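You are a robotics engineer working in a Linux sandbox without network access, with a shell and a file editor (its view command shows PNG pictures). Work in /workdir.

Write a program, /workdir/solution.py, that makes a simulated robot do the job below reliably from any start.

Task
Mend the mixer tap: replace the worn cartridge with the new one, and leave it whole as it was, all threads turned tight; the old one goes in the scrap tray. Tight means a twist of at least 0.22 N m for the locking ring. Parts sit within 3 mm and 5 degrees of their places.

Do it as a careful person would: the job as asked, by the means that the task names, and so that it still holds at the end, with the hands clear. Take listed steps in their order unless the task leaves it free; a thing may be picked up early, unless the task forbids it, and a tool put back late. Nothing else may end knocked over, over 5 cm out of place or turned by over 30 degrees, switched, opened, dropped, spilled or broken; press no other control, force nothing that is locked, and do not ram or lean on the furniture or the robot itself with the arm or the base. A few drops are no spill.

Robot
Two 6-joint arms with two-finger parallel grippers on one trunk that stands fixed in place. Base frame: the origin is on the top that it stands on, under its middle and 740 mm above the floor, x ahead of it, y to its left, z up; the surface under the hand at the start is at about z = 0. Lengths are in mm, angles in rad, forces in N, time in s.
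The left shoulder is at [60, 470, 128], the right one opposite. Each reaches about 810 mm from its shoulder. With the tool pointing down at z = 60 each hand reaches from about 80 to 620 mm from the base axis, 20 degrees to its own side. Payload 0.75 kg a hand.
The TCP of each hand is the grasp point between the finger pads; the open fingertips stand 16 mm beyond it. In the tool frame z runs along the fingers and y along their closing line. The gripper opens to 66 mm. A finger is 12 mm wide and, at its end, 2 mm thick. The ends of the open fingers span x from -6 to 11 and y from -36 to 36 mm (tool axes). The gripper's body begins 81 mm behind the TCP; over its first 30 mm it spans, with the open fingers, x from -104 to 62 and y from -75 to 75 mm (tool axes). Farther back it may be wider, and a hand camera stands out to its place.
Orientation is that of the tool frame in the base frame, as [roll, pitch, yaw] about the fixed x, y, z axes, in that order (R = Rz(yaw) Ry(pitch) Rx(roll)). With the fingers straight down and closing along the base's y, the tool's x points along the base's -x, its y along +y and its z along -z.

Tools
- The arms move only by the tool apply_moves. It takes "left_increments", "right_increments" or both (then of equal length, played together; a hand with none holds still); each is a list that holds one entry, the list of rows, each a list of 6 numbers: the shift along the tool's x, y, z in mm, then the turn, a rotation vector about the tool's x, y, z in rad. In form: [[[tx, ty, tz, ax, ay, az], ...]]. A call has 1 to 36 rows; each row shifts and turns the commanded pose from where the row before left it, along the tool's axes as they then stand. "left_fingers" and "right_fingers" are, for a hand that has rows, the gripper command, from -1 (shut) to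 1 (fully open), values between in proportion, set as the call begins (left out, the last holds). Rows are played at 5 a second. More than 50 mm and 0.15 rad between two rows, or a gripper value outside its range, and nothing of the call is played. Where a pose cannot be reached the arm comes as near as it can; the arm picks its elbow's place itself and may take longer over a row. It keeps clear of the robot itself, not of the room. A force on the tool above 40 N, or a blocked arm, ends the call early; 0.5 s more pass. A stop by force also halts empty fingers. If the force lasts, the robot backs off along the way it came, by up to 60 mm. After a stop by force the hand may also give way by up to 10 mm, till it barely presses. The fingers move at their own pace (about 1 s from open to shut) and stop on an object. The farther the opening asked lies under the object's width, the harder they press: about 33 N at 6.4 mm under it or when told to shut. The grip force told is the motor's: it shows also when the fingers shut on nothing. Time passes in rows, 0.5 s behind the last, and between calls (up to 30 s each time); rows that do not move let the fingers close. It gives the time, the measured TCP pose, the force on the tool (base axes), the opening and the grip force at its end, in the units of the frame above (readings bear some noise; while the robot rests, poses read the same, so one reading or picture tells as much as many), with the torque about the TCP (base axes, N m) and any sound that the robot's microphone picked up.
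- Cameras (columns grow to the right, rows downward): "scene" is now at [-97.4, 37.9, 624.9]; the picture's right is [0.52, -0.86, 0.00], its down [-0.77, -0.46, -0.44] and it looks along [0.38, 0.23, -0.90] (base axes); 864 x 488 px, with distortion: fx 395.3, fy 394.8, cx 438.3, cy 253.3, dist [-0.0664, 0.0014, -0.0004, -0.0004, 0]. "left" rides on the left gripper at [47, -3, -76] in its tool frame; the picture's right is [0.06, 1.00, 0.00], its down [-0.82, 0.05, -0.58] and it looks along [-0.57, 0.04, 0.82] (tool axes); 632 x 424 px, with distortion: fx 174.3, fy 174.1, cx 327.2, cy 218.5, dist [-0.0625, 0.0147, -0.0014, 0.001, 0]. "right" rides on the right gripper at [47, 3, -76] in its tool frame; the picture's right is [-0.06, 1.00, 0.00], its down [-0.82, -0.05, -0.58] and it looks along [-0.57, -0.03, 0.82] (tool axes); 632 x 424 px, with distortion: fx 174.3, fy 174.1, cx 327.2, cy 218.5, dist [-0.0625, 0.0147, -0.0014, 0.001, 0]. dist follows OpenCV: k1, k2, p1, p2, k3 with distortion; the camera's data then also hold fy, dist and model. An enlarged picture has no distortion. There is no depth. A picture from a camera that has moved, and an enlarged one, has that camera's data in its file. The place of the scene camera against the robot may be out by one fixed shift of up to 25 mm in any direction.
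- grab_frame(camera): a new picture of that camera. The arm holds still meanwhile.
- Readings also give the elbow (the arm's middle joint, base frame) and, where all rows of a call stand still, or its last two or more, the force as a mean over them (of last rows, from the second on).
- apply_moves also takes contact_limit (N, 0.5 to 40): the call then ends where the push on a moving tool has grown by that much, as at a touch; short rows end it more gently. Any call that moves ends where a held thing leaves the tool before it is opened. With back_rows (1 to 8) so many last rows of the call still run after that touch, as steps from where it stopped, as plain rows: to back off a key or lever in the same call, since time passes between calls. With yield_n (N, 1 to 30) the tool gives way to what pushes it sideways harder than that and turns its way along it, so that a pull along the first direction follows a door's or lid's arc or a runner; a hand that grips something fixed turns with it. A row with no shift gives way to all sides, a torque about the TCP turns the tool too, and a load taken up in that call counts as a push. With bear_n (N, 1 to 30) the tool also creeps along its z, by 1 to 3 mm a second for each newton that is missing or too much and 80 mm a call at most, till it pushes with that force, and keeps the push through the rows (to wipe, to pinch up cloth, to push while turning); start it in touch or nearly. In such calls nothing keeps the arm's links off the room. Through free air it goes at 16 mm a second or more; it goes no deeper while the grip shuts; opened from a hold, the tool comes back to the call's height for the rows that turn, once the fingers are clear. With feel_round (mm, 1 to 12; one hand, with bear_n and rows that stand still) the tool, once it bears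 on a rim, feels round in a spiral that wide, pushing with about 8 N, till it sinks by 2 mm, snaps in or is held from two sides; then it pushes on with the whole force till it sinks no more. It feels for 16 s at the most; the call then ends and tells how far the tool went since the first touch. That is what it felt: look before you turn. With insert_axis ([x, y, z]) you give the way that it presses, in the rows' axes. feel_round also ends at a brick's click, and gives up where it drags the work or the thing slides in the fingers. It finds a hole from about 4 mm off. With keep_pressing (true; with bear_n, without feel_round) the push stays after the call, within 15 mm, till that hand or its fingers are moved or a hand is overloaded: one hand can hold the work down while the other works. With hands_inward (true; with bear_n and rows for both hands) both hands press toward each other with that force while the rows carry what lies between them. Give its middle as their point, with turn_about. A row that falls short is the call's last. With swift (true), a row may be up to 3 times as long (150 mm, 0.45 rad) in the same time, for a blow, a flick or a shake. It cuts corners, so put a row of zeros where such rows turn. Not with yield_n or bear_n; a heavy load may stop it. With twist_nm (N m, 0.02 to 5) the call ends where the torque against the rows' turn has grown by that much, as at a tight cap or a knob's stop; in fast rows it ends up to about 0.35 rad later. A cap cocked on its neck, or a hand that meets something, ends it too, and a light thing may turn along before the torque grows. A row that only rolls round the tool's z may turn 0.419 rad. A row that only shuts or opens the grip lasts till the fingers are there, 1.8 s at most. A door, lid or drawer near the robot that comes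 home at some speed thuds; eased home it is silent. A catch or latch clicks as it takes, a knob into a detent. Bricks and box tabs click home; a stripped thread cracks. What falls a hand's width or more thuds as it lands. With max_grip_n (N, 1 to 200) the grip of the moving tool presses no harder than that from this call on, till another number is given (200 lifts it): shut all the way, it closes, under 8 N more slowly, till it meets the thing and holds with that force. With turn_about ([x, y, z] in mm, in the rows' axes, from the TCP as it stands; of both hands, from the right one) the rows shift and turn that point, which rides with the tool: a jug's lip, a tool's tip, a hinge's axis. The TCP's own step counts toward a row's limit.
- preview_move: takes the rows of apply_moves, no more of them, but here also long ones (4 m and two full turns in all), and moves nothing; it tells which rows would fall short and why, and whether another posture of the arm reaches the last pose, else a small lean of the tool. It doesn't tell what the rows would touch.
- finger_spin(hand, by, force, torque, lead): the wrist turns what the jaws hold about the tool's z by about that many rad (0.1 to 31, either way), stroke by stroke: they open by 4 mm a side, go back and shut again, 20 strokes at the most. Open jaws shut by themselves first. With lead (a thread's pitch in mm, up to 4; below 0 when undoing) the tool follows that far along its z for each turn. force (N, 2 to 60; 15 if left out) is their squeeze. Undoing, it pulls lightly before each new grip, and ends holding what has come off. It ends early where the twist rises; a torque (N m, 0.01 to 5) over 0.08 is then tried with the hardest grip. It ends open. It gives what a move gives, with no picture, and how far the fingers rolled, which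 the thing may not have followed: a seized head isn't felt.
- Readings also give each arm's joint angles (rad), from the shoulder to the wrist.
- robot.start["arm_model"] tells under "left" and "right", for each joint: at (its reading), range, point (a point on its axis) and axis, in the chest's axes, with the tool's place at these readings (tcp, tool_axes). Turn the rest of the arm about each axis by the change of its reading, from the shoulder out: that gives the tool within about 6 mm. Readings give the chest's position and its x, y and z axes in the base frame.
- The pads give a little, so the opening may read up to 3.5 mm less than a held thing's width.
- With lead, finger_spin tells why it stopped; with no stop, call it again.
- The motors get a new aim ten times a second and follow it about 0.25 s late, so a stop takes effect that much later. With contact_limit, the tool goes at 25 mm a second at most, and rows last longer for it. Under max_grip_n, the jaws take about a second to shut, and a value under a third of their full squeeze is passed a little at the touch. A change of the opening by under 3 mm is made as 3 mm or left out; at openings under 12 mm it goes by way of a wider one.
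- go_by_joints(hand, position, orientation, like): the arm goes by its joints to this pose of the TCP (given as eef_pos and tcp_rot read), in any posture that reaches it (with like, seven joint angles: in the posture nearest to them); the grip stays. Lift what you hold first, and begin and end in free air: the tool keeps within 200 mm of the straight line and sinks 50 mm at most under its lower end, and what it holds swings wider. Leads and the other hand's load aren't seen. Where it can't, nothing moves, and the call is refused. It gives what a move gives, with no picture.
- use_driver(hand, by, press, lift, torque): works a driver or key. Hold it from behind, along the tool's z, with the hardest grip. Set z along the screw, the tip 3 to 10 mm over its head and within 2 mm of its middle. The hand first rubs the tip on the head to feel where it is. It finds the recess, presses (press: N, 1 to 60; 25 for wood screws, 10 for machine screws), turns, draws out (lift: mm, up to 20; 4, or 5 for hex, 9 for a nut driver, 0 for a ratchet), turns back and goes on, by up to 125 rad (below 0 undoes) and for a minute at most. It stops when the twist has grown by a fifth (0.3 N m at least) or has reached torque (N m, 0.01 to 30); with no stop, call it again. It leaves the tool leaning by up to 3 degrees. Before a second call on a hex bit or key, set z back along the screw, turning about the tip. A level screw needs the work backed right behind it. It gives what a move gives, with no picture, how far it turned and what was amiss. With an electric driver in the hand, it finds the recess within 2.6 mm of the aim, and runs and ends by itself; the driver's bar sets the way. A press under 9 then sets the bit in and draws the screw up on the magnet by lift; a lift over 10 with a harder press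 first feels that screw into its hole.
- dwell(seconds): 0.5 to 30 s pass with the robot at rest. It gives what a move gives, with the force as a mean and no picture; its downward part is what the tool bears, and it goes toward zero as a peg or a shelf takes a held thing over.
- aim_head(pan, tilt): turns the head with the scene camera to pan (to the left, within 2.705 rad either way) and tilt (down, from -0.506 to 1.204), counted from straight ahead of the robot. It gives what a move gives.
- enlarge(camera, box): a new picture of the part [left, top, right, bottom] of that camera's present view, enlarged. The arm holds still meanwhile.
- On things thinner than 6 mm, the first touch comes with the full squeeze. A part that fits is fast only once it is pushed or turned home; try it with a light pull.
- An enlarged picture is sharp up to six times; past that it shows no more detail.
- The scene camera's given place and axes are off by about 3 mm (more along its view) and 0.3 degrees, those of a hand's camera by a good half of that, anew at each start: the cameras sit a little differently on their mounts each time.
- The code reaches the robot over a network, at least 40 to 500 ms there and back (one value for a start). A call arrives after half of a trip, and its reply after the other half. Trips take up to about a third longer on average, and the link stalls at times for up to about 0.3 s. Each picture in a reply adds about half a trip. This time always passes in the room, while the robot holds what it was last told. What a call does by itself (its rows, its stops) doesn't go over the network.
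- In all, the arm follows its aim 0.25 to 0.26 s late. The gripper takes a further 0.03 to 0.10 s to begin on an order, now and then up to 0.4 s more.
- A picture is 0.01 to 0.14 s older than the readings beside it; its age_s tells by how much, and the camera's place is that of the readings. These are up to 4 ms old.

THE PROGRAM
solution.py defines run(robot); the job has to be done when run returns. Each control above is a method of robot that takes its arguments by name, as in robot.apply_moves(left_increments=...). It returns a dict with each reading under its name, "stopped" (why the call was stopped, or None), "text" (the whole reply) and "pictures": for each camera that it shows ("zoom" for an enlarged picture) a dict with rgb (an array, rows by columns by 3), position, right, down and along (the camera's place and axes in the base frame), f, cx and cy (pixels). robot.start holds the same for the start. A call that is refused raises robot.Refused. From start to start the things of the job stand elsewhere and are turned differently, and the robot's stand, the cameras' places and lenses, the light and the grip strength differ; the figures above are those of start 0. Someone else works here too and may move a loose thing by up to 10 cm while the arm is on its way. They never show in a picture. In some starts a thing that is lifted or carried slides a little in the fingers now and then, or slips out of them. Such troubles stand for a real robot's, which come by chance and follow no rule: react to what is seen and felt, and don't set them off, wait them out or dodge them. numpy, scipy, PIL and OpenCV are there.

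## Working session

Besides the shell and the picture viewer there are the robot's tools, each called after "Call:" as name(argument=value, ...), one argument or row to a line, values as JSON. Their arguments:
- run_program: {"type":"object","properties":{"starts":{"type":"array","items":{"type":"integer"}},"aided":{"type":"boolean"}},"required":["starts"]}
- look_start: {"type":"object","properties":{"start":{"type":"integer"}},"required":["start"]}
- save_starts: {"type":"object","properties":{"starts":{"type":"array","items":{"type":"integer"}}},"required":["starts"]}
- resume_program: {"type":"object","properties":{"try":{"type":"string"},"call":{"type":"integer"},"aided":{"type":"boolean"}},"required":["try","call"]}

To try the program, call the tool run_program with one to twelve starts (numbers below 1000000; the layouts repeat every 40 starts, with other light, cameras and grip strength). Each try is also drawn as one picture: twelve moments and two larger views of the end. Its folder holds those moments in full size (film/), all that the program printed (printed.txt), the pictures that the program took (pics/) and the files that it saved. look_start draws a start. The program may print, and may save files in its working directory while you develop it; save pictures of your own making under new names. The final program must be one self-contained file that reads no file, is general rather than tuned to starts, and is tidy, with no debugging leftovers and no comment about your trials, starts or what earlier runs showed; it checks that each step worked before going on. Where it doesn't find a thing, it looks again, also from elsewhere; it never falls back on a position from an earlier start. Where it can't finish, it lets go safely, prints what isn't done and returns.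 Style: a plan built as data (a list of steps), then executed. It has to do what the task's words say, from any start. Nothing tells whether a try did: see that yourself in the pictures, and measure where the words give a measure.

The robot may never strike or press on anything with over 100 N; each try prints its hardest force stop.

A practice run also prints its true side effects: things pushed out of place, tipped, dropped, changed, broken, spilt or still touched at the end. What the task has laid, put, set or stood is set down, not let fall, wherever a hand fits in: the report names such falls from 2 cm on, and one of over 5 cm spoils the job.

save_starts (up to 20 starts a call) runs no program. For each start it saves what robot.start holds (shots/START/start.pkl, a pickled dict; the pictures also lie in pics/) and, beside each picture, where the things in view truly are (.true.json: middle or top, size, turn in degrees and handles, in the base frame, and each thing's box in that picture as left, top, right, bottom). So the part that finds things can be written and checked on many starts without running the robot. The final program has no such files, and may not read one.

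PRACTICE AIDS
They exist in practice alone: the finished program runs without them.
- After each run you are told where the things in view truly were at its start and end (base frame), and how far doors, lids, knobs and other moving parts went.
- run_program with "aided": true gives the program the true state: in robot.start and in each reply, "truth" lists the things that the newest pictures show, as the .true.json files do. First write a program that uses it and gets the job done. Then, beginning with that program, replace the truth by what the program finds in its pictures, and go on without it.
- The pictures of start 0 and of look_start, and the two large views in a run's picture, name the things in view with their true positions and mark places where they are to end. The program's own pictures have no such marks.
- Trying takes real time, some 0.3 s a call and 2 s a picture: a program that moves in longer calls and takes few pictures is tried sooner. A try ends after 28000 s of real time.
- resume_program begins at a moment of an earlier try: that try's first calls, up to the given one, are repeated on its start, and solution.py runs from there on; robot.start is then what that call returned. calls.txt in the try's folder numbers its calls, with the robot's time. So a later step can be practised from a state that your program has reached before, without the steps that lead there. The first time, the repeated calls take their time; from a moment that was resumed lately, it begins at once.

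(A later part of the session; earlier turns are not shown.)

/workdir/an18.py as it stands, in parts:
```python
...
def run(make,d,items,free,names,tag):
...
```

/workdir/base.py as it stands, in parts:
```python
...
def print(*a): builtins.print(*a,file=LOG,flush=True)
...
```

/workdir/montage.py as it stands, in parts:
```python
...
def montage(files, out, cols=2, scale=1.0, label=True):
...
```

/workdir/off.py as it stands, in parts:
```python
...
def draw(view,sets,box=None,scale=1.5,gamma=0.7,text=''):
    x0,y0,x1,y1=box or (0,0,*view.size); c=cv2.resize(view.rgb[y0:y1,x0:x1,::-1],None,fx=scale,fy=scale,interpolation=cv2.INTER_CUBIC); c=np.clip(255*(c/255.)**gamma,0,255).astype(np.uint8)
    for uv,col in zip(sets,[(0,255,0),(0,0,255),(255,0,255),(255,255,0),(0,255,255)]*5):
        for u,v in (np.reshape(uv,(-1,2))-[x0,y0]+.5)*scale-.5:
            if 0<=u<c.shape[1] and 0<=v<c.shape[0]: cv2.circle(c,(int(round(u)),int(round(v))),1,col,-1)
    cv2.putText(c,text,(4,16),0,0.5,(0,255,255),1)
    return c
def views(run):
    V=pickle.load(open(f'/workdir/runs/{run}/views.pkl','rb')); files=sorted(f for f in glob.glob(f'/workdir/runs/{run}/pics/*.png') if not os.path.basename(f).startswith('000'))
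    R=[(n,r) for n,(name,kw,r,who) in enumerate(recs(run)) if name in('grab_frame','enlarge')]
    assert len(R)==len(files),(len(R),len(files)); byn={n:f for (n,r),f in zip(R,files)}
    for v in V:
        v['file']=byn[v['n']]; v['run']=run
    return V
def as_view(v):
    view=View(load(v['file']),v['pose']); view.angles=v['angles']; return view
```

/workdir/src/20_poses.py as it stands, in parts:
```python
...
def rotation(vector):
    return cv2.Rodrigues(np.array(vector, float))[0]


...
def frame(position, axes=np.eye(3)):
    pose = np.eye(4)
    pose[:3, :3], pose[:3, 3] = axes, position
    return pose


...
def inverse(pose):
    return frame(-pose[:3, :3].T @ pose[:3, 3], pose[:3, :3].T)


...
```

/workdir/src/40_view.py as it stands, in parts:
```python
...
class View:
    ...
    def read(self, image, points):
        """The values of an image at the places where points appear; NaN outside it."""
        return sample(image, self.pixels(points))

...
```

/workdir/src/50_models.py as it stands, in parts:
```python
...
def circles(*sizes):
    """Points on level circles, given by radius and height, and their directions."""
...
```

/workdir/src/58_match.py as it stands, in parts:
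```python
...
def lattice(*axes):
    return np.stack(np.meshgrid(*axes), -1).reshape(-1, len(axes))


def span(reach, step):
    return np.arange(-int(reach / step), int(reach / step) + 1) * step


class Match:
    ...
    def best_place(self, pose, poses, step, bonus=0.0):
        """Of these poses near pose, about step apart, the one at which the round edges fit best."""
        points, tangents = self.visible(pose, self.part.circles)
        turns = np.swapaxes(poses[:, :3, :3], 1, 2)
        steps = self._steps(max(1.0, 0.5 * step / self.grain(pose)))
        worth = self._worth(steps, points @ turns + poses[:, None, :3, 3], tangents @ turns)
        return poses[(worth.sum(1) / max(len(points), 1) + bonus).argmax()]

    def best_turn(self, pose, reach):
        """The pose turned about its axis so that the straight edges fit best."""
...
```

```bash
cd /workdir && cat src/70_job* src/80_plan*
```

```text
# ---------------------------------------------------------------- the job

TRAVEL = 232.0                      # height of the tool between places
PITCH = 2.0                         # of the ring's thread
STROKE = 2.7                        # the last joint turns this far to either side on the ring
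HEAD_AIMS = [(0.1, 1.12), (0.6, 1.0), (-0.5, 1.0)]


class Job:
    def __init__(self, robot):
        self.robot = robot
        self.hands = [Hand(robot, side) for side in ("left", "right")]
        self.homes = {hand: hand.tool for hand in self.hands}
        self.hand = self.tap = self.table = self.tray = None
        self.head_error = np.eye(4)
        self.woods = {}
        self.places = {}            # where the loose parts were last seen
        self.turned = 0.0

    # -- looking

    def wood(self, camera):
        if camera not in self.woods:
            self.woods[camera] = View(self.robot.grab_frame(camera=camera)["pictures"][camera], None).wood()
        return self.woods[camera]

    def head_view(self, points=None, whole=None):
        if points is None:
            picture = self.robot.grab_frame(camera="scene")["pictures"]["scene"]
        else:
            picture = self.robot.enlarge(camera="scene", box=whole.box_round(points))["pictures"]["zoom"]
        return View(picture, self.head_error @ stated_pose(picture))

    def survey(self):
        for pan, tilt in HEAD_AIMS:
            self.robot.aim_head(pan=pan, tilt=tilt)
            self.overview = self.head_view()
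            self.woods["scene"] = self.overview.wood()
            self.tap = find_block(self.overview, self.wood("scene"))
            if self.tap is not None:
                break
        else:
            raise Trouble("the tap is not in sight")
        hub = placed(self.tap, [0, 0, HUB_TOP])
        close = self.head_view(around(hub, 70), self.overview)
        mark = find_mark(close, close.colours(self.wood("scene")), hub, 70)
        if mark is not None:
            self.tap = upright([*close.on_level(mark, HUB_TOP).mean(0)[:2], 0])
        tray = find_tray(self.overview, self.overview.colours(self.wood("scene")))
        able = [hand for hand in self.hands if hand.reaches(pointing_down(hub + [0, 0, 30], hand.yaw_for(hub, 0)))]
        if not able:
            raise Trouble("neither arm reaches the tap")
        self.hand = min(able, key=lambda hand: length((self.tap if tray is None else tray)[:2, 3] - hand.chain.shoulder))

    def calibrate(self):
        hand, rough = self.hand, self.tap
        calibration = Calibration(hand)
        calibration.origin = rough
        for wrist, aside, height in [(0, 0, 255), (-2.1, 20, 236), (0, 20, 236), (2.1, 20, 236), (1, 0, 250), (-1, 10, 250)]:
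            middle = calibration.tap[:3, 3]
            yaw = hand.yaw_for(middle, wrist)
            hand.travel(pointing_down(middle + rotation([0, 0, yaw]) @ [-aside / 2, aside, height], yaw), height)
            if not calibration.fingers:
                calibration.add_fingers(hand.look(finger_edges(hand.width)[0]))
            view = hand.look(np.vstack([around(middle + [0, 0, BLOCK_TOP], 105), around(middle + [0, 0, HUB_TOP], 30)]))
            calibration.add_tap(view, self.wood(hand.side))
            agreement = calibration.agreement()
            if len(agreement) >= 4 and np.median(agreement[:, 0]) > 40 and agreement[:, 1].max() < 1:
                break
        else:
            raise Trouble("the pictures of the tap do not agree")
        self.calibration = calibration
        self.tap = calibration.tap
        self.head_error = frame(self.tap[:3, 3] - rough[:3, 3]) @ self.head_error
        self.overview.pose = frame(self.tap[:3, 3] - rough[:3, 3]) @ self.overview.pose
        self.table = Table(self.overview, self.wood("scene"), self.tap)
        self.tray = find_tray(self.overview, self.overview.colours(self.wood("scene")))

    # -- choosing

    def seat(self, part):
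        return raised(self.tap, part.seat)

    def obstacles(self, but):
        loose = [balls_at(pose, part.balls) for part, pose in self.places.items() if part is not but]
        return np.vstack([self.table.fixed, *loose])

    def grips(self, hand, part, pose):
        """The tool poses in which the hand can take a part from the table, the best first."""
        obstacles, found = self.obstacles(part), []
        obstacles = obstacles[length(obstacles[:, :2] - pose[:2, 3]) < 260]
        obstacles = np.vstack([obstacles, [0, 0, -1e3, 0]])
        for tilt in part.tilts:
            for yaw in part.grip_yaws:
                grip = part.grip_at(pose, yaw, tilt)
                gap = min(clearance(grip, part.opening, obstacles), 22,
                          10 + rod_clearance(placed(pose, [0, 0, 2 * part.radius]), -grip[:3, 2], part.radius, obstacles))
                wrist = wrapped(yaw_of(grip) - hand.yaw_for(grip[:2, 3], 0))
                if gap > 0 and abs(wrist) < 2.85:
                    found.append((gap - 25 * abs(tilt) - abs(wrist), grip))
        found.sort(key=lambda option: -option[0])
        return (grip for _, grip in found if hand.reaches(grip) and hand.reaches(backed(grip, 45)))

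    def parking(self, part, hands):
        """Free places on the table that these hands reach, the best first."""
        places = self.table.plan.points[::4, ::4].reshape(-1, 3)
        obstacles = self.obstacles(part)
        room = np.minimum(self.table.room(places), cKDTree(obstacles[:, :2]).query(places[:, :2])[0] - 25)
        if self.tray is not None:
            room = np.minimum(room, length(places - self.tray[:3, 3]) - 85)
        score = np.minimum(room, 95) - 0.1 * length(places - self.tap[:3, 3]) - 0.3 * np.maximum(200 - length(places[:, :2] - POST), 0)
        for hand in hands:
            distance = length(places[:, :2] - hand.chain.shoulder)
            score -= 0.2 * np.maximum(distance - 430, 0) + 1e3 * ((distance < 220) | (distance > 560) | (room < 45))
        return (places[k] for k in np.argsort(-score)[:60] if score[k] > -500 and self.table.passable(places[k], self.tap[:3, 3]))

    def standing(self, hand, part, held, place):
        """The best pose in which the held part can be stood at a place, or None."""
        obstacles, found = self.obstacles(part), []
        for wrist in np.arange(-2.4, 2.5, 0.4):
            pose = upright(place, hand.yaw_for(place, wrist) - yaw_of(inverse(held)))
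            tool, own = pose @ inverse(held), balls_at(pose, part.balls)
            gap = min(clearance(tool, part.opening, obstacles), 40)
            if place[2] == 0:
                gap = min(gap, (self.table.room(own) - own[:, 3]).min(),
                          (cKDTree(obstacles[:, :2]).query(own[:, :2])[0] - own[:, 3] - 25).min())
            if gap > 8 and hand.reaches(tool):
                found.append((gap - 2 * abs(wrist - hand.angles[5]) - abs(wrist), pose))
        return max(found, key=lambda option: option[0])[1] if found else None

    # -- handling

    def close_on(self, hand, part):
        if abs(hand.fingers(0) - part.width) > 3:
            raise Trouble("the fingers missed the %s" % part.name)

    def carry(self, hand, part, goal):
        hand.travel(goal, TRAVEL)
        if abs(hand.width - part.width) > 3:
            raise Trouble("the %s slipped out" % part.name)

    def grip_on_tap(self, part, yaw, rise=0.0):
        """Go down over a part of the tap and shut the fingers on it."""
        hand, grip = self.hand, part.grip_at(raised(self.seat(part), rise), yaw)
        hand.fingers(part.opening)
        hand.travel(raised(grip, part.height - part.grip + FINGERTIP + 6), TRAVEL)
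        hand.settle(at_height(grip, hand.tool[2, 3]), 0.8)
        if hand.lower(grip, 4):
            raise Trouble("the fingers met something at the %s" % part.name)
        hand.settle(grip)
        self.close_on(hand, part)

    def draw_out(self, part, distance):
        """Pull the held part straight up off the tap. Gives its pose in the tool's frame."""
        hand, start = self.hand, self.hand.tool
        held = inverse(start) @ self.seat(part)
        for force in np.arange(1, 26, 1.5):
            if not hand.press(-force) or hand.tool[2, 3] > start[2, 3] + 2.5:
                break
        if not hand.move(raised(start, distance), 3) or abs(hand.width - part.width) > 3:
            raise Trouble("the %s does not come off" % part.name)
        return held

    def push_home(self, most):
        """Push harder and harder. True as soon as the part is heard to snap in."""
        hand = self.hand
        for force in np.arange(3, most + 1, 2):
            free = hand.press(force)
            if "snap" in hand.heard or not free:
                break
        snapped = "snap" in hand.heard
        hand.press(0)
        return snapped

    def set_down(self, hand, part, held, pose):
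        tool = pose @ inverse(held)
        self.carry(hand, part, raised(tool, 14))
        hand.settle(raised(tool, 12), 1.5, 3)
        if not hand.lower(raised(tool, -10), 2):
            raise Trouble("the %s found nothing to stand on" % part.name)
        hand.press(0)
        self.places[part] = at_height(hand.tool @ held, pose[2, 3])
        self.let_go(hand, part)

    def let_go(self, hand, part):
        hand.fingers(part.opening)
        hand.move(backed(hand.tool, part.height - part.grip + FINGERTIP + 12), 6)

    def park(self, part, held, hands):
        for place in self.parking(part, hands):
            pose = self.standing(self.hand, part, held, place)
            if pose is not None:
                return self.set_down(self.hand, part, held, pose)
        raise Trouble("there is no room for the %s" % part.name)

    def pick(self, hand, part):
        """Take a part from the table. Gives its pose in the tool's frame."""
        hand.fingers(part.opening)
        grip = next(self.grips(hand, part, self.places[part]), None)
        if grip is None:
            raise Trouble("the %s cannot be reached" % part.name)
        hand.travel(backed(grip, TRAVEL - 30 - grip[2, 3]), TRAVEL)
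        pose = self.places[part] = self.sight(hand, part, self.places[part], 140)
        grip = next(self.grips(hand, part, pose))
        relative, gap = inverse(pose) @ grip, part.height - part.grip + FINGERTIP + 14
        hand.travel(backed(grip, hand.tool[2, 3] - grip[2, 3]), 0)
        hand.move(backed(grip, gap))
        pose = self.places[part] = self.sight(hand, part, pose, 15)
        grip = pose @ relative
        hand.settle(backed(grip, gap - 4), 0.8)
        if hand.lower(grip, 4, slanting=True):
            raise Trouble("the fingers met something at the %s" % part.name)
        hand.settle(grip)
        self.close_on(hand, part)
        held = inverse(hand.tool) @ pose
        held = frame([0, -placed(held, [0, 0, part.grip])[1], 0]) @ held
        hand.move(backed(hand.tool, 8), 3)
        hand.move(backed(hand.tool, 30 if abs(grip[2, 2]) > 0.995 else 110))
        return held

    def yaw_on_tap(self, part, yaws, wrist=0.0):
        """Of these yaws of the tool against the tap, the one that suits the last joint best."""
        neutral = self.hand.yaw_for(self.tap[:2, 3], 0) - yaw_of(self.tap)
        return min(yaws, key=lambda yaw: abs(wrapped(yaw - neutral) - wrist))

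    def ring_yaw(self, wrist):
        return self.hand.yaw_for(self.tap[:2, 3], wrist) - yaw_of(self.tap)

    def take_new_hold(self, wrist, rise):
        """Open, swing the last joint round and take hold of the ring again."""
        hand = self.hand
        hand.press(0)
        hand.fingers(RING.opening)
        hand.roll(hand.angles[5] - wrist, pace=0.41)
        hand.settle(RING.grip_at(raised(self.seat(RING), rise), self.ring_yaw(wrist)), 0.7)
        self.close_on(hand, RING)

    # -- steps

    def remove_lever(self):
        self.grip_on_tap(LEVER, self.yaw_on_tap(LEVER, LEVER.grip_yaws))
        held = self.draw_out(LEVER, 36)
        self.in_hand(self.hand, LEVER, held)
        self.park(LEVER, held, [self.hand])

    def remove_ring(self):
        hand = self.hand
        self.grip_on_tap(RING, self.ring_yaw(-STROKE))
        for _ in range(8):
            for _ in range(3):
                turn = 2 * STROKE / 3
                hand.roll(-turn, -1, -PITCH * turn / (2 * np.pi))
                self.turned += turn
            level = hand.tool[2, 3]
            hand.press(-3)
            hand.press(-4)
            if hand.tool[2, 3] > level + 3.5:
                break
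            self.take_new_hold(-STROKE, PITCH * self.turned / (2 * np.pi))
        else:
            raise Trouble("the locking ring does not come off")
        held = inverse(RING.grip_at(np.eye(4), 0))
        hand.move(at_height(hand.tool, 210), 4)
        self.in_hand(hand, RING, held)
        self.park(RING, held, [hand])

    def scrap_worn(self):
        hand = self.hand
        self.grip_on_tap(WORN, self.yaw_on_tap(WORN, [0, np.pi]))
        held = self.draw_out(WORN, 44)
        self.in_hand(hand, WORN, held)
        if not hand.reaches(pointing_down(self.tray[:3, 3] + [0, 0, 100], hand.yaw_for(self.tray[:2, 3], 0))):
            self.park(WORN, held, self.hands)
            self.withdraw(hand)
            hand = next(other for other in self.hands if other is not hand)
            Calibration(hand).add_fingers(hand.look(finger_edges(hand.width)[0]))
            held = self.pick(hand, WORN)
        pose = self.standing(hand, WORN, held, self.tray[:3, 3])
        self.carry(hand, WORN, at_height(pose @ inverse(held), TRAVEL - 10))
        self.tray_seen(hand)
        self.set_down(hand, WORN, held, self.standing(hand, WORN, held, self.tray[:3, 3]))
        if hand is not self.hand:
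            self.withdraw(hand)

    def bring_over(self, part, held, yaws, gap):
        """Carry the held part to above its seat. Gives the tool's pose for the seated part."""
        hand = self.hand
        tools = [self.seat(part) @ upright([0, 0, 0], yaw) @ inverse(held) for yaw in yaws]
        tools = [tool for tool in tools if hand.reaches(tool) and hand.reaches(raised(tool, gap))]
        tool = min(tools, key=lambda tool: abs(hand.true.solve(tool)[5]))
        self.carry(hand, part, raised(tool, gap))
        self.in_hand(hand, part, held)
        hand.settle(raised(tool, gap), 0.4)
        return tool

    def fit_new(self):
        hand = self.hand
        held = self.pick(hand, NEW)
        self.in_hand(hand, NEW, held)
        tool = self.bring_over(NEW, held, [0, np.pi], 40)
        hand.lower(raised(tool, 1), 2, 10)
        self.push_home(11)
        if hand.tool[2, 3] > tool[2, 3] + 3:
            raise Trouble("the new cartridge does not go in")
        del self.places[NEW]
        self.let_go(hand, NEW)

    def fit_ring(self):
        hand = self.hand
        held = self.pick(hand, RING)
        self.in_hand(hand, RING, held)
        tool = self.bring_over(RING, held, [self.ring_yaw(STROKE) - yaw_of(inverse(held))], 57)
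        hand.lower(tool, 2.5, 6)
        del self.places[RING]
        self.screw_down()
        hand.press(0)
        self.let_go(hand, RING)

    def screw_down(self):
        hand, turned = self.hand, 0.0
        for _ in range(8):
            while hand.angles[5] > -STROKE + 0.1:
                before = hand.angles[5]
                turn = min(0.9, before + STROKE)
                hand.roll(turn, 3, PITCH * turn / (2 * np.pi), pace=0.15)
                turned += before - hand.angles[5]
                if hand.wind_up > 0.12:
                    self.tight()
                    return
            self.take_new_hold(STROKE, max(0.0, 6 - PITCH * turned / (2 * np.pi)))
        raise Trouble("the locking ring does not tighten")

    def fit_lever(self):
        hand = self.hand
        held = self.pick(hand, LEVER)
        self.in_hand(hand, LEVER, held)
        tool = self.bring_over(LEVER, held, [0], 32)
        hand.lower(raised(tool, 2), 2.5, 10)
        self.push_home(30)
        del self.places[LEVER]
        self.let_go(hand, LEVER)

    def withdraw(self, hand=None):
        hand = hand or self.hand
        hand.travel(self.homes[hand], TRAVEL + 10)


PLAN = [
    ("find the tap", Job.survey),
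    ("measure the arm against the tap", Job.calibrate),
    ("take the lever off", Job.remove_lever),
    ("unscrew the locking ring", Job.remove_ring),
    ("put the worn cartridge in the scrap tray", Job.scrap_worn),
    ("put the new cartridge in", Job.fit_new),
    ("screw the locking ring on", Job.fit_ring),
    ("push the lever on", Job.fit_lever),
    ("take the hands away", Job.withdraw),
]


def run(robot):
    job = Job(robot)
    for number, (name, step) in enumerate(PLAN):
        try:
            step(job)
        except Trouble as trouble:
            print("Stopped: %s. Not done: %s." % (trouble, ", ".join(name for name, _ in PLAN[number:])))
            return
    print("The tap is mended.")
```

```bash
cd /workdir && cat dev_tail.py dev_truth.py dev_exp.py off.py lg.py an18.py
```

```text
# ================= development harness (not part of the final program)
import pickle as _pickle, sys as _sys, time as _time, traceback as _tb
np.set_printoptions(precision=2, suppress=True, linewidth=200)
_log = open('log.txt', 'w'); _G = {'n': 0, 'truth': {}, 'clock': 0, 'views': [], 'job': None}
def log(*a): print(*a, file=_log, flush=True)
def _who(skip=2):
    names = []; f = _sys._getframe(skip)
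    while f and f.f_code.co_name not in ('run', '_run', '<module>'):
        names.append(f.f_code.co_name); f = f.f_back
    return '/'.join(n for n in names[::-1] if not n.startswith('_'))
class _Rec:
    def __init__(s, robot):
        s._r = robot; s.start = robot.start; s.Refused = robot.Refused; s.f = open('rec.pkl', 'wb'); s.keep('start', {}, robot.start, '')
    def keep(s, name, kw, r, who):
        d = {k: v for k, v in r.items() if k != 'pictures'}
        d['pictures'] = {c: {k: v for k, v in p.items() if k != 'rgb'} for c, p in r.get('pictures', {}).items()}
        _pickle.dump((name, kw, d, who), s.f); s.f.flush(); _G['clock'] = r.get('clock', _G['clock']); _G['reply'] = r
        if r.get('truth') and name not in ('apply_moves',):
            tr = r['truth']; lists = [tr] if isinstance(tr, list) else [v['things'] if isinstance(v, dict) else v for v in tr.values()]
            for L in lists:
                for t in L:
                    if isinstance(t, dict) and 'centre' in t: _G['truth'][t['name']] = t
    def __getattr__(s, name):
        def call(**kw):
            r = getattr(s._r, name)(**kw); _G['n'] += 1; s.keep(name, kw, r, _who())
            if name == 'preview_move' and 'every row is in reach' not in r['text']: log('   preview:', r['text'][:300])
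            return r
        return call
_play0 = Hand._play
def _play(self, rows, **options):
    ok = _play0(self, rows, **options); t = self.tool; job = _G['job']; p = t[:3, 3]
    if job.tap is not None and length(p[:2] - job.tap[:2, 3]) < 40: p = placed(inverse(job.tap), p)
    text = _G['reply']['text']; sound = [x for x in text.split('\n') if 'sound' in x.lower() or 'hear' in x.lower() or 'click' in x.lower()]
    log('%4d %6.1f %s %-44s p%7.1f%7.1f%7.1f tilt%4.1f q6%5.2f F%5.1f%5.1f%6.1f tw%5.2f wu%4.0f w%5.1f %s %s' % (_G['n'], _G['clock'], self.side[0], _who()[-44:], *p, np.degrees(np.arccos(min(1, -t[2, 2]))), self.angles[5], *self.force, self.twist, self.wind_up * 1000, self.width, self.stopped or '', ' '.join(sound)[:90]))
    return ok
Hand._play = _play
def _keep(view, hand, extra=None):
    job = _G['job']
    _G['views'].append(dict(n=_G['n'], who=_who(3), pose=view.pose, angles=view.angles, tool=hand and hand.tool, width=hand and hand.width, mount=hand and hand.mount, side=hand.side if hand else 'scene', truth=dict(_G['truth']), tap=job.tap, woods=dict(job.woods), places={p.name: v for p, v in job.places.items()}, extra=_G.pop('extra', None)))
    _pickle.dump(_G['views'], open('views.pkl', 'wb')); log('%4d        picture %s' % (_G['n'], _who(3)))
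    return view
_look0 = Hand.look
def _look(self, points=None): return _keep(_look0(self, points), self)
Hand.look = _look
_head0 = Job.head_view
def _head(self, *a): return _keep(_head0(self, *a), None)
Job.head_view = _head
_init0 = Job.__init__
def _init(self, robot): _G['job'] = self; _init0(self, robot)
Job.__init__ = _init
_cal0 = Job.calibrate
def _cal(self):
    try: _cal0(self)
    finally:
        c = _G.get('cal')
        log('CAL dq', np.degrees(c.values[:5]), 'mount', c.values[5:8], np.degrees(c.values[8:11]), 'lift %.1f' % c.values[14], 'tap', c.tap[:2, 3], '%.1f' % np.degrees(yaw_of(c.tap)), 'agree', c.agreement().T.ravel())
Job.calibrate = _cal
_ci0 = Calibration.__init__
def _ci(self, hand): _ci0(self, hand); _G['cal'] = self
Calibration.__init__ = _ci
_run0 = run
def run(robot):
    t = _time.time()
    try: _run0(_Rec(robot))
    except Exception: log(_tb.format_exc()); print(_tb.format_exc()[-600:])
    print('calls', _G['n'], 'clock', _G['clock'], 'real %.0f' % (_time.time() - t))

# ---- stand-ins that use the truth
def _true_pose(job, name):
    T = _G['truth']; t = T[name]; S = job.hand.chain.shoulder; c = np.array(_G['tap_true'])
    turn = np.arctan2(*(job.tap[:2, 3] - S)[::-1]) - np.arctan2(*(c - S)[::-1])
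    g = upright([*job.tap[:2, 3], 0], turn) @ frame([-c[0], -c[1], 0])
    yaw = np.radians(t['yaw']); p = np.array(t['centre'], float); p[2] = t['foot_top_z'][0]
    if name == 'tap lever': yaw += np.pi; p[:2] -= 38 * np.array([np.cos(yaw), np.sin(yaw)])
    return g @ upright(p, yaw)
def sight(self, hand, part, near, reach):
    if reach > 50: hand.look()
    hand.look(np.vstack([around(near[:3, 3], reach + 30), around(near[:3, 3] + [0, 0, part.height], reach + 15), placed(near, part.balls[:, :3])]))
    name = 'tap lever' if part is LEVER else part.name
    true = _true_pose(self, name); log('SIGHT', part.name, true[:3, 3], 'expected', near[:3, 3], 'yaws', np.degrees([yaw_of(true), yaw_of(near)]))
    if hand is not self.hand: return upright(near[:3, 3] + _other(self, hand, part), yaw_of(true))
    return true if part is NEW else upright(near[:3, 3], yaw_of(near))
def _other(self, hand, part): raise Trouble('relay needs sight')
Job.sight = sight
def in_hand(self, hand, part, held):
    _G['extra'] = held; pose = hand.tool @ held
    hand.look(np.vstack([around(pose[:3, 3], 36), around(pose[:3, 3] + [0, 0, part.height], 26 if part.width > 30 else 12), placed(pose, part.balls[:, :3])]))
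    name = 'tap lever' if part is LEVER else part.name
    if name in _G['truth']:
        true = _true_pose(self, name); log('HELD', part.name, 'true - model', (true - pose)[:3, 3], 'yaw %.1f' % np.degrees(wrapped(yaw_of(true) - yaw_of(pose))), 'tilt', _G['truth'][name]['tilt'])
Job.in_hand = in_hand
def tray_seen(self, hand):
    view = hand.look(); tray = find_tray(view, view.colours(self.wood(hand.side)), finger_mask(view, hand))
    log('TRAY', self.tray[:2, 3], None if tray is None else tray[:2, 3], _true_pose(self, 'scrap tray')[:2, 3])
Job.tray_seen = tray_seen
def tight(self):
    for _ in range(10): self.hand.roll(0.05)
    self.hand.roll(-self.hand.wind_up)
Job.tight = tight
def _cal2(self):
    _G['tap_true'] = _G['truth']['locking ring']['centre'][:2]
    _cal(self); self.places[NEW] = _true_pose(self, 'new cartridge')
PLAN[1] = (PLAN[1][0], _cal2)
def _seatlook(self):
    hand = self.hand
    for wrist, z in ((hand.angles[5], 225), (0, 180)):
        hand.travel(pointing_down([*self.tap[:2, 3], z], hand.yaw_for(self.tap[:2, 3], wrist)), TRAVEL); hand.look(around(placed(self.tap, [0, 0, 140]), 35))
PLAN.insert(5, ('seat', _seatlook))
def _final(self):
    self.hand.look(around(placed(self.tap, [0, 0, 170]), 60)); log(_G['truth'])
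for _k in (9, 8, 7): PLAN.insert(_k, ('look', _final))

def _step(hand, a, tag):
    hand.roll(a); hand.look(around(hand.tool[:3, 3], 30)); t = _G['truth']['locking ring']; tap = _G['job'].tap
    log('RING', tag, 'q6 %.1f' % np.degrees(hand.angles[5]), 'yaw', t['yaw'], 'tw %.2f' % hand.twist, 'wu %.0f' % (1000 * hand.wind_up), 'w', hand.width, 'off', placed(inverse(hand.tool), placed(tap, [0, 0, 141]))[:2].round(1), hand.heard, (hand.stopped or '')[:20])
    return length((hand.tool - tap)[:2, 3])
def _exp(self):
    hand = self.hand
    self.grip_on_tap(RING, self.ring_yaw(0)); hand.press(0)
    for _ in range(6): _step(hand, -0.015, 'loosen')
    for _ in range(6): _step(hand, -0.05, 'loosen')
    for _ in range(3): _step(hand, -0.2, 'loosen')
    for _ in range(2): _step(hand, 0.2, 'tighten')
    for _ in range(30):
        if _step(hand, 0.04, 'tighten') > 5: break
    hand.roll(-0.04); self.take_new_hold(0, 0); hand.press(0)
    for _ in range(10): _step(hand, 0.015, 'again')
    for _ in range(14): _step(hand, -0.015, 'loosen')
    hand.press(0); self.let_go(hand, RING)
PLAN[3:] = [('exp', _exp)]
"""offline helpers: loads the program's parts into this namespace"""
import glob,json,pickle,sys,os
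for _f in sorted(glob.glob('/workdir/src/[1-8]*.py')): exec(compile(open(_f).read(),_f,'exec'))
from scipy.optimize import least_squares
from plot import panel,save
from montage import montage
np.set_printoptions(precision=2, suppress=True, linewidth=190)
def load(path):
    path=path.replace('.png','').replace('.json',''); d=json.load(open(path+'.json')); d['rgb']=cv2.imread(path+'.png')[:,:,::-1].copy(); return d
def recs(run):
    out=[]; f=open(f'/workdir/runs/{run}/rec.pkl','rb')
    while True:
        try: out.append(pickle.load(f))
        except (EOFError,pickle.UnpicklingError): return out
class Stub:
    def __init__(s,start): s.start=start
def shot(s): return pickle.load(open(f'/workdir/shots/{s}/start.pkl','rb'))
def things(s): return {t['name']:t for c in ('scene','left','right') for t in json.load(open(f'/workdir/shots/{s}/pics/000_{c}.true.json'))['things']}
def draw(view,sets,box=None,scale=1.5,gamma=0.7,text=''):
    x0,y0,x1,y1=box or (0,0,*view.size); c=cv2.resize(view.rgb[y0:y1,x0:x1,::-1],None,fx=scale,fy=scale,interpolation=cv2.INTER_CUBIC); c=np.clip(255*(c/255.)**gamma,0,255).astype(np.uint8)
    for uv,col in zip(sets,[(0,255,0),(0,0,255),(255,0,255),(255,255,0),(0,255,255)]*5):
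        for u,v in (np.reshape(uv,(-1,2))-[x0,y0]+.5)*scale-.5:
            if 0<=u<c.shape[1] and 0<=v<c.shape[0]: cv2.circle(c,(int(round(u)),int(round(v))),1,col,-1)
    cv2.putText(c,text,(4,16),0,0.5,(0,255,255),1)
    return c
def views(run):
    V=pickle.load(open(f'/workdir/runs/{run}/views.pkl','rb')); files=sorted(f for f in glob.glob(f'/workdir/runs/{run}/pics/*.png') if not os.path.basename(f).startswith('000'))
    R=[(n,r) for n,(name,kw,r,who) in enumerate(recs(run)) if name in('grab_frame','enlarge')]
    assert len(R)==len(files),(len(R),len(files)); byn={n:f for (n,r),f in zip(R,files)}
    for v in V:
        v['file']=byn[v['n']]; v['run']=run
    return V
def as_view(v):
    view=View(load(v['file']),v['pose']); view.angles=v['angles']; return view
import sys,re
# lg.py run start pattern [from to]
run,s=sys.argv[1:3]; pat=sys.argv[3] if len(sys.argv)>3 else ''; lo,hi=(map(int,sys.argv[4:6]) if len(sys.argv)>5 else (0,99999)); n=0
for l in open(f'runs/{run}_start{s}/log.txt'):
    l=l.rstrip(); m=re.match(r' *(\d+) ',l)
    if m: n=int(m[1])
    if lo<=n<=hi and re.search(pat,l):
        if m and 'picture' not in l: l='%d %s%s'%(n,'/'.join(l[14:58].split()[0].split('/')[-3:])[-24:],re.sub(' +',' ',l[58:])); l=re.sub(r'stopped in row.*?(heard.*)?$',r'STOP \1',l)
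        print(l[:230])
from off import *
class P: pass
def cart(d):
    p=P(); p.height=68; p.drums=[(17.2,0,d[1]-0.1),(10.7,d[1],d[5]-0.1),(4.7,d[5],d[7]-0.1)]
    p.circles=circles((17.5,d[0]),(17.5,d[1]),(d[2],d[3]),(d[4],d[5]),(d[6],d[7]),(d[6],d[8]))
    w,r,z=d[9:12]
    p.lines=lines(0.6,*[[[-w,s*17.4,z],[-w,s*r,z],[w,s*r,z],[w,s*17.4,z]] for s in (1,-1)]); return p
def ring(d):
    p=P(); p.height=24; p.drums=[(25.7,d[0],d[1]-.1)]; p.circles=circles((26,d[0]),(26,d[1]),(d[2],d[5]),(d[3],d[5])); p.lines=NO_EDGES; return p
class H: pass
def prep(v):
    view=as_view(v); h=H(); h.width=v['width']; h.mount=v['mount']; view.covered=finger_mask(view,h); return view
def run(make,d,items,free,names,tag):
    d=np.array(d,float); data=[]
    for v in items:
        view=prep(v); held=v['extra'] is not None
        pose=v['tool']@v['extra'] if held else v['places'][names]
        m=Match(view,make(d)); g=lattice(span(7,0.7),span(7,0.7),[0]); pose=m.best_place(pose,np.array([frame(x)@pose for x in g]),0.7); pose=m.best_turn(pose,0.2)
        data.append([view,pose,held,v])
    for it in range(5):
        E=[]
        for x in data:
            m=Match(x[0],make(d)); x[1],share=m.refine(x[1],[3,3,2,.03,.03,.1] if x[2] else [3,3,1,.005,.005,.1],1.0); x[4:]=[share]
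        part=make(d); allp=np.vstack([part.circles[0],part.lines[0]]); allt=np.vstack([part.circles[1],part.lines[1]])
        for view,pose,held,v,share in data:
            cam=inverse(pose)@view.pose; m=Match(view,part); vis=~hidden(allp,cam[:3,3],part.drums)&(sample(view.covered,view.pixels(allp,cam))==0)
            e=Edges(view,cam,allp[vis],allt[vis],m.channels,max(3,round((1.0 if it<3 else 0.5)/m.grain(pose))),0.06); E.append((e,np.flatnonzero(vis)[e.found]))
        def build(dd):
            out=allp.copy()
            for k in free:
                d2=d.copy(); d2[k]+=1e-5; q=make(d2); q=np.vstack([q.circles[0],q.lines[0]]); out+=(q-allp)/1e-5*(dd[k]-d[k])
            return out
        D=[ (lambda q:(np.vstack([q.circles[0],q.lines[0]])-allp)/1e-6)(make(d+1e-6*np.eye(len(d))[k])) for k in free]
        def res(x):
            pts=allp+sum(a*b for a,b in zip(x,D)); out=[]
            for k,((e,idx),(view,pose,held,v,sh)) in enumerate(zip(E,data)):
                val=x[len(free)+6*k:][:6]; e.points=pts[idx]; out+= [e.misses(inverse(nudged(pose,val*[1,1,1,.01,.01,.01]))@view.pose), val*([.01,.01,.01,.01,.01,.01] if held else [.01,.01,2,2,2,.01])]
            return np.concatenate(out)
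        f=least_squares(res,np.zeros(len(free)+6*len(data)),loss='cauchy',f_scale=0.7,max_nfev=8); d[free]+=f.x[:len(free)]
        for k,x in enumerate(data): x[1]=nudged(x[1],f.x[len(free)+6*k:][:6]*[1,1,1,.01,.01,.01])
        print(d,np.array([x[4] for x in data]))
    out=[]; part=make(d)
    for view,pose,held,v,share in data:
        print(v['who'],(inverse(v['tool']@v['extra'])@pose)[:3,3] if held else pose[:3,3],np.degrees(rotation_vector(inverse(v['tool']@v['extra'] if held else v['places'][names])@pose)))
        m=Match(view,part); uv=[view.pixels(placed(pose,m.visible(pose,e)[0])) for e in (part.circles,part.lines)]; c=np.vstack(uv); lo=np.maximum(c.min(0)-15,0).astype(int); hi=np.minimum(c.max(0)+15,view.size).astype(int)
        out.append(draw(view,uv,(*lo,*hi),430/(hi-lo).max()))
    montage(out[:8],f'v/{tag}.png',4)
if __name__=='__main__':
    V=views('016_start2'); W=views('016_start4'); X=views('016_start10')
    run(cart,[7.5,36.4,11,37.6,11,48.8,5,67,49.8,3.6,20.5,27.3],[V[14],V[15],V[16],V[17],W[15],W[16],W[17],W[18],X[14],X[15]],[0,1,2,3,4,5,6,8,9,10,11],'new cartridge','a')
    run(ring,[1,22,24,12,0,24],[V[8],V[20],V[21],V[22],V[23],W[21],W[22],W[24],W[9],X[8]],[0,1,2,3],'locking ring','b')
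    montage(['v/a.png','v/b.png'],'v/a.png',1,label=False)
```

```bash
cd /workdir && cat montage.py && python3 - <<'E'
from off import *
for r in ('016_start2','016_start4','016_start10'):
    for k,v in enumerate(views(r)): print(r,k,v['who'],os.path.basename(v['file']),v['side'],None if v['tool'] is None else v['tool'][:3,3].round(), v['width'])
E
```

```text
import sys, cv2, numpy as np
def montage(files, out, cols=2, scale=1.0, label=True):
    ims=[]
    for f in files:
        im=cv2.imread(f) if isinstance(f,str) else f
        if scale!=1: im=cv2.resize(im,None,fx=scale,fy=scale,interpolation=cv2.INTER_AREA if scale<1 else cv2.INTER_CUBIC)
        if label and isinstance(f,str): cv2.putText(im,f[-38:],(4,14),cv2.FONT_HERSHEY_SIMPLEX,0.45,(0,255,255),1)
        ims.append(im)
    H=max(i.shape[0] for i in ims); W=max(i.shape[1] for i in ims)
    rows=(len(ims)+cols-1)//cols
    M=np.zeros((rows*H,cols*W,3),np.uint8)
    for k,im in enumerate(ims):
        r,c=divmod(k,cols); M[r*H:r*H+im.shape[0],c*W:c*W+im.shape[1]]=im
    cv2.imwrite(out,M)
if __name__=='__main__':
    montage(sys.argv[4:], sys.argv[1], int(sys.argv[2]), float(sys.argv[3]))
016_start2 0 survey 002_scene.png scene None None
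016_start2 1 survey 003_zoom.png scene None None
016_start2 2 calibrate 006_zoom.png left [340.  18. 262.] 66.0
016_start2 3 calibrate 007_zoom.png left [340.  18. 262.] 66.0
016_start2 4 calibrate 011_zoom.png left [315.  33. 231.] 66.0
016_start2 5 calibrate 014_zoom.png left [313.  -4. 232.] 66.0
016_start2 6 calibrate 017_zoom.png left [347.  14. 232.] 66.0
016_start2 7 remove_lever/in_hand 051_zoom.png left [324.  16. 210.] 43.0
016_start2 8 remove_ring/in_hand 133_zoom.png left [326.  14. 211.] 52.8
016_start2 9 scrap_worn/in_hand 168_zoom.png left [324.  16. 215.] 20.6
016_start2 10 scrap_worn/tray_seen 171_left.png left [258. 320. 220.] 20.6
016_start2 11  183_zoom.png left [325.  16. 221.] 39.6
016_start2 12  185_zoom.png left [323.  20. 174.] 39.6
016_start2 13 fit_new/pick/sight 189_left.png left [189. 107. 197.] 39.6
016_start2 14 fit_new/pick/sight 190_zoom.png left [189. 107. 197.] 39.6
016_start2 15 fit_new/pick/sight 193_zoom.png left [190. 108.  98.] 39.6
016_start2 16 fit_new/in_hand 209_zoom.png left [189. 105.  92.] 20.2
016_start2 17 fit_new/bring_over/in_hand 211_zoom.png left [323.  14. 208.] 20.2
016_start2 18  251_zoom.png left [323.  17. 207.] 40.3
016_start2 19 fit_ring/pick/sight 254_left.png left [443. 390. 208.] 66.0
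016_start2 20 fit_ring/pick/sight 255_zoom.png left [443. 390. 208.] 66.0
016_start2 21 fit_ring/pick/sight 258_zoom.png left [444. 390.  57.] 66.0
016_start2 22 fit_ring/in_hand 280_zoom.png left [443. 388.  55.] 52.1
016_start2 23 fit_ring/bring_over/in_hand 282_zoom.png left [323.  17. 202.] 52.1
016_start4 0 survey 002_scene.png scene None None
016_start4 1 survey 003_zoom.png scene None None
016_start4 2 calibrate 007_zoom.png left [178. -30. 261.] 66.1
016_start4 3 calibrate 008_zoom.png left [178. -30. 261.] 66.1
016_start4 4 calibrate 013_zoom.png left [166. -13. 230.] 66.1
016_start4 5 calibrate 017_zoom.png left [153. -47. 239.] 66.1
016_start4 6 calibrate 021_zoom.png left [190. -41. 231.] 66.1
016_start4 7 calibrate 025_zoom.png left [169. -35. 244.] 66.1
016_start4 8 remove_lever/in_hand 053_zoom.png left [168. -35. 212.] 43.1
016_start4 9 remove_ring/in_hand 133_zoom.png left [168. -39. 209.] 52.9
016_start4 10 scrap_worn/in_hand 173_zoom.png left [168. -34. 213.] 20.7
016_start4 11 scrap_worn/tray_seen 176_left.png left [115. 248. 221.] 20.7
016_start4 12  194_zoom.png left [167. -37. 222.] 39.5
016_start4 13  197_zoom.png left [165. -35. 179.] 39.5
016_start4 14 fit_new/pick/sight 201_left.png left [ 64.  99. 200.] 39.5
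016_start4 15 fit_new/pick/sight 202_zoom.png left [ 64.  99. 200.] 39.5
016_start4 16 fit_new/pick/sight 207_zoom.png left [ 80. 107.  98.] 39.5
016_start4 17 fit_new/in_hand 235_zoom.png left [ 71.  97. 173.] 20.7
016_start4 18 fit_new/bring_over/in_hand 238_zoom.png left [167. -34. 209.] 20.7
016_start4 19  268_zoom.png left [163. -29. 210.] 39.5
016_start4 20 fit_ring/pick/sight 272_left.png left [-62. 230. 203.] 65.5
016_start4 21 fit_ring/pick/sight 273_zoom.png left [-62. 230. 203.] 65.5
016_start4 22 fit_ring/pick/sight 276_zoom.png left [-60. 229.  55.] 65.5
016_start4 23 fit_ring/in_hand 289_zoom.png left [-60. 230.  59.] 52.9
016_start4 24 fit_ring/bring_over/in_hand 294_zoom.png left [166. -36. 206.] 52.9
016_start10 0 survey 002_scene.png scene None None
016_start10 1 survey 003_zoom.png scene None None
016_start10 2 calibrate 006_zoom.png left [226.  26. 257.] 65.9
016_start10 3 calibrate 007_zoom.png left [226.  26. 257.] 65.9
016_start10 4 calibrate 011_zoom.png left [214.  42. 234.] 65.9
016_start10 5 calibrate 014_zoom.png left [205.   6. 232.] 65.9
016_start10 6 calibrate 017_zoom.png left [240.  18. 234.] 65.9
016_start10 7 remove_lever/in_hand 050_zoom.png left [219.  23. 213.] 43.0
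016_start10 8 remove_ring/in_hand 132_zoom.png left [220.  21. 210.] 51.4
016_start10 9 scrap_worn/in_hand 170_zoom.png left [220.  22. 217.] 20.6
016_start10 10 scrap_worn/tray_seen 173_left.png left [339. 426. 227.] 20.6
016_start10 11  188_zoom.png left [218.  23. 226.] 39.5
016_start10 12  191_zoom.png left [218.  22. 172.] 39.5
016_start10 13 fit_new/pick/sight 194_left.png left [140. 199. 192.] 39.5
016_start10 14 fit_new/pick/sight 195_zoom.png left [140. 199. 192.] 39.5
016_start10 15 fit_new/pick/sight 198_zoom.png left [176. 197.  94.] 39.5
```

View /workdir/start0/pics/000_scene.png

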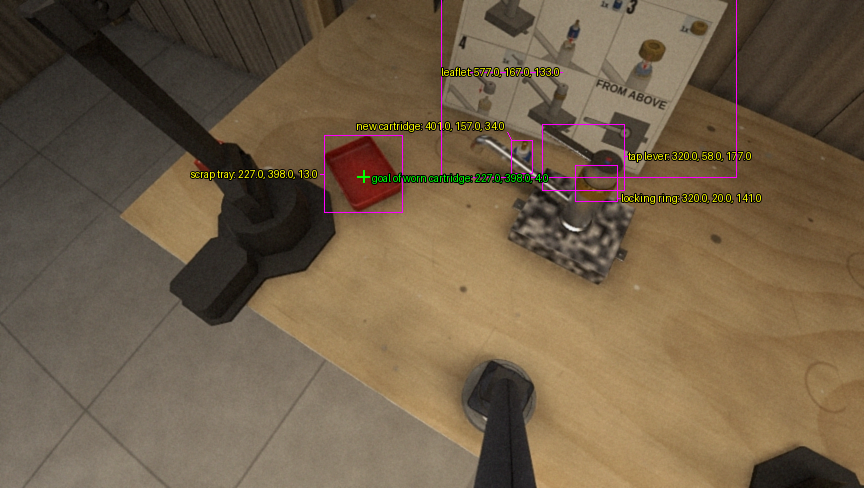

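```bash
cd /workdir && python3 - <<'E'
from off import *
V=views('016_start2'); W=views('016_start4')
out=[]
for v in (V[8],V[20],V[21],V[22],W[21],W[22]):
    view=as_view(v); out.append(draw(view,[],scale=1.0,gamma=0.6,text=v['who']))
montage(out,'v/a.png',3)
E
```

```text
(no output)
```

View /workdir/v/a.png

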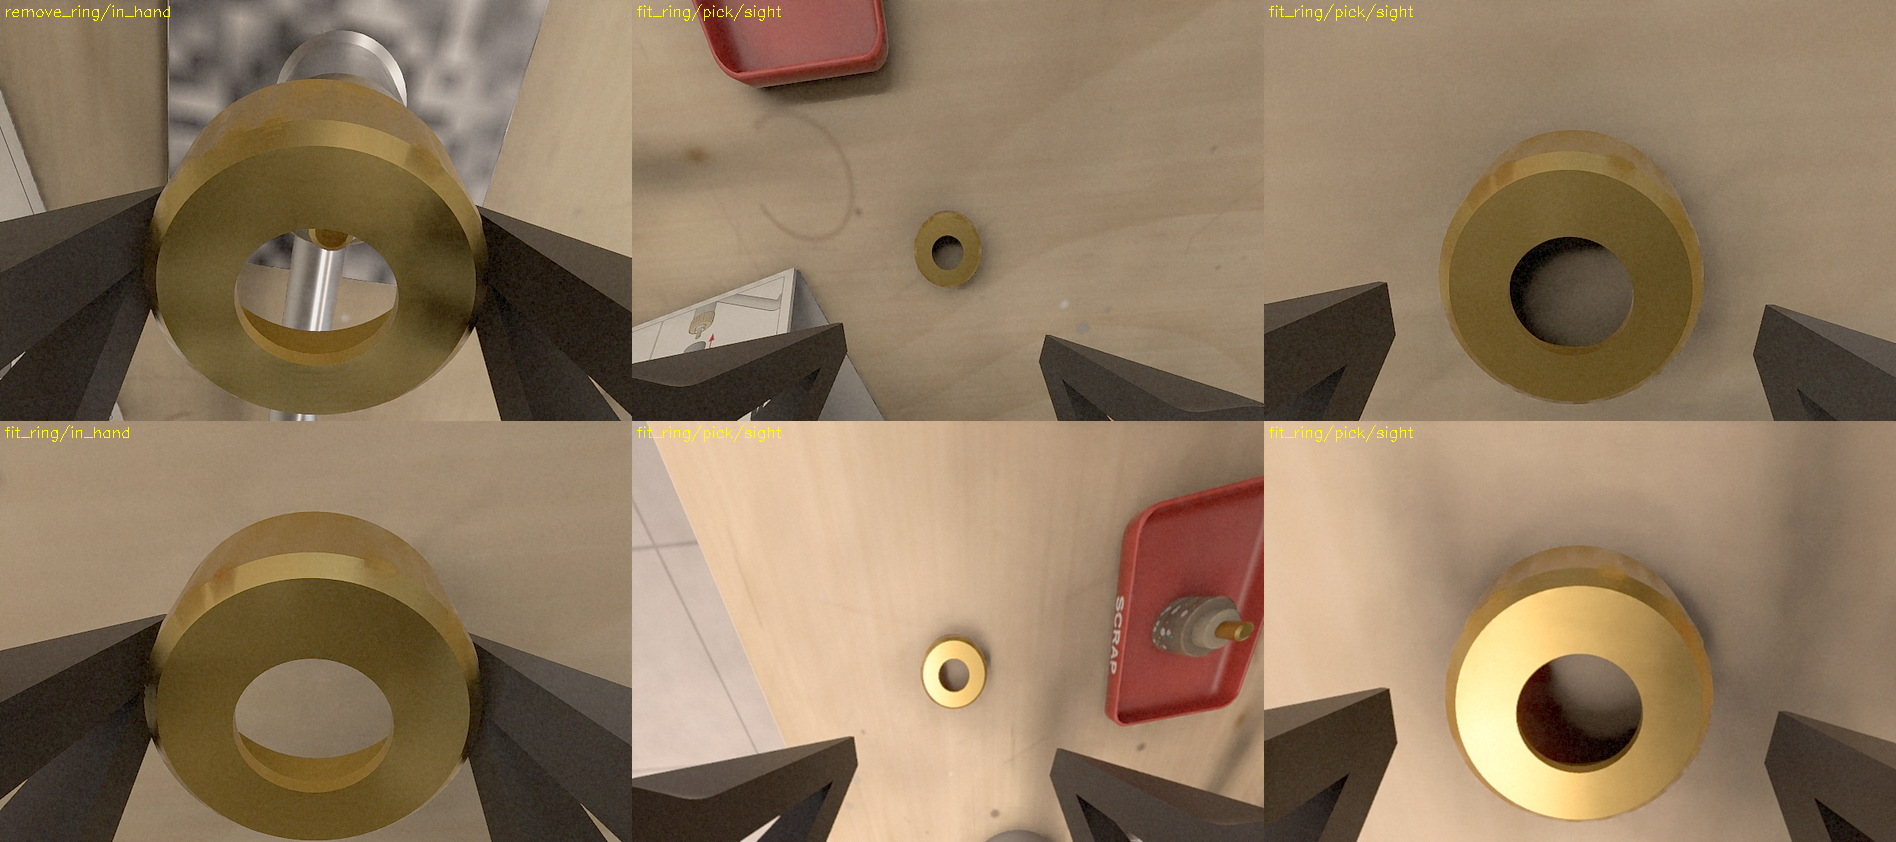

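```bash
cd /workdir && python3 - <<'E'
import re
s=open('an18.py').read()
s=s.replace("g=lattice(span(7,0.7),span(7,0.7),[0]); pose=m.best_place(pose,np.array([frame(x)@pose for x in g]),0.7); pose=m.best_turn(pose,0.2)",
"""g=lattice(span(7,1.),span(7,1.),span(7,1.)); pose=m.best_place(pose,np.array([frame(x)@pose for x in g]),1.)
        g=lattice(span(2,.5),span(1,.5),span(2,.5),span(0.06,0.03)); top=frame([0,0,m.part.height]); ax=view.pose[:3,0]@pose[:3,:3]; ax[2]=0
        pose=m.best_place(pose,np.array([frame(x[:3])@pose@top@frame([0,0,0],rotation(ax*x[3]*held))@inverse(top) for x in g]),.5); pose=m.best_turn(pose,0.2)""")
s=s.replace("[3,3,1,.005,.005,.1],1.0)","[3,3,3,.005,.005,.1],0.8)").replace("[.01,.01,2,2,2,.01]","[.01,.01,.01,2,2,.01]")
s=s.replace("p.circles=circles((26,d[0]),(26,d[1]),(d[2],d[5]),(d[3],d[5]))","p.circles=circles((26,d[0]),(26,d[1]),(d[2],d[5]),(d[3],d[5]))")
s=s.replace("run(ring,[1,22,24,12,0,24]","run(ring,[1,21.4,23.5,12,0,24]")
open('an18.py','w').write(s)
E
time python3 an18.py
```

```text
[12.56 37.42 11.06 38.48 11.05 49.48  4.9  67.   50.59  3.52 20.76 28.38] [0.87 0.8  0.66 0.71 0.82 0.68 0.58 0.64 0.79 0.65]
[12.83 37.55 11.07 38.63 11.05 49.55  4.9  67.   50.65  3.52 20.75 28.5 ] [0.88 0.96 0.89 0.9  0.89 0.92 0.82 0.94 0.9  0.91]
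[12.91 37.58 11.07 38.65 11.05 49.56  4.9  67.   50.67  3.52 20.74 28.53] [0.88 0.96 0.89 0.9  0.9  0.92 0.82 0.92 0.9  0.92]
[12.93 37.58 11.07 38.65 11.06 49.56  4.9  67.   50.67  3.52 20.75 28.55] [0.88 0.96 0.89 0.89 0.9  0.92 0.82 0.92 0.9  0.92]
[12.95 37.59 11.07 38.66 11.06 49.56  4.9  67.   50.67  3.52 20.74 28.56] [0.88 0.96 0.89 0.89 0.9  0.92 0.82 0.92 0.9  0.92]
fit_new/pick/sight [190.88 107.41   2.06] [-0.1  -0.06  0.49]
fit_new/pick/sight [191.93 107.22   2.53] [-0.08  0.06  0.35]
fit_new/in_hand [ 0.26 -0.05  2.75] [-0.08  0.09  0.16]
fit_new/bring_over/in_hand [-1.09 -1.01  0.82] [-0.3   0.35  0.23]
fit_new/pick/sight [ 87.58 108.95   3.29] [-0.24 -0.08 -1.01]
fit_new/pick/sight [ 87.4  109.2    4.04] [ 0.03  0.13 -0.54]
fit_new/in_hand [-0.57 -0.9   4.96] [-0.46 -0.03  0.39]
fit_new/bring_over/in_hand [ 0.12 -0.44  4.03] [-0.31 -0.17  0.54]
fit_new/pick/sight [189.21 197.8    1.83] [0.03 0.33 1.01]
fit_new/pick/sight [189.38 197.64   2.59] [-0.05 -0.08  1.04]
[-0.54 21.5  23.56 12.23  0.   24.  ] [0.87 0.73 0.76 0.76 0.78 0.94 0.88 0.76 0.75 0.85]
[-0.69 21.49 23.56 12.24  0.   24.  ] [0.93 0.73 0.86 0.83 0.86 0.93 0.88 0.85 0.86 0.93]
[-0.7  21.49 23.57 12.24  0.   24.  ] [0.92 0.72 0.88 0.83 0.86 0.93 0.87 0.84 0.86 0.92]
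[-0.81 21.51 23.57 12.24  0.   24.  ] [0.94 0.72 0.87 0.83 0.85 0.93 0.87 0.84 0.84 0.92]
[-0.75 21.52 23.57 12.24  0.   24.  ] [0.93 0.72 0.87 0.82 0.85 0.93 0.88 0.85 0.86 0.92]
remove_ring/in_hand [ 2.37 -0.04  6.21] [ 0.26 -0.94 -0.71]
fit_ring/pick/sight [439.17 387.81   9.52] [-0.45  0.15  0.24]
fit_ring/pick/sight [440.26 388.71   7.02] [-0.46  0.16 -3.91]
fit_ring/in_hand [-0.53 -0.81  6.09] [-0.13  0.29 -0.13]
fit_ring/bring_over/in_hand [-1.13  0.2   6.23] [-0.11  0.34 -0.47]
fit_ring/pick/sight [-60.86 229.39   8.31] [ 0.2  -0.5   0.21]
fit_ring/pick/sight [-60.32 230.66   6.75] [-0.54 -0.07 -3.87]
fit_ring/bring_over/in_hand [-0.85 -1.8   6.38] [-0.41  0.07  0.83]
remove_ring/in_hand [2.16 0.03 7.52] [ 0.38 -0.79 -0.78]
remove_ring/in_hand [2.11 0.21 4.11] [ 0.03 -0.88  1.91]
real	1m7.916s
user	0m58.817s
sys	0m6.863s
```

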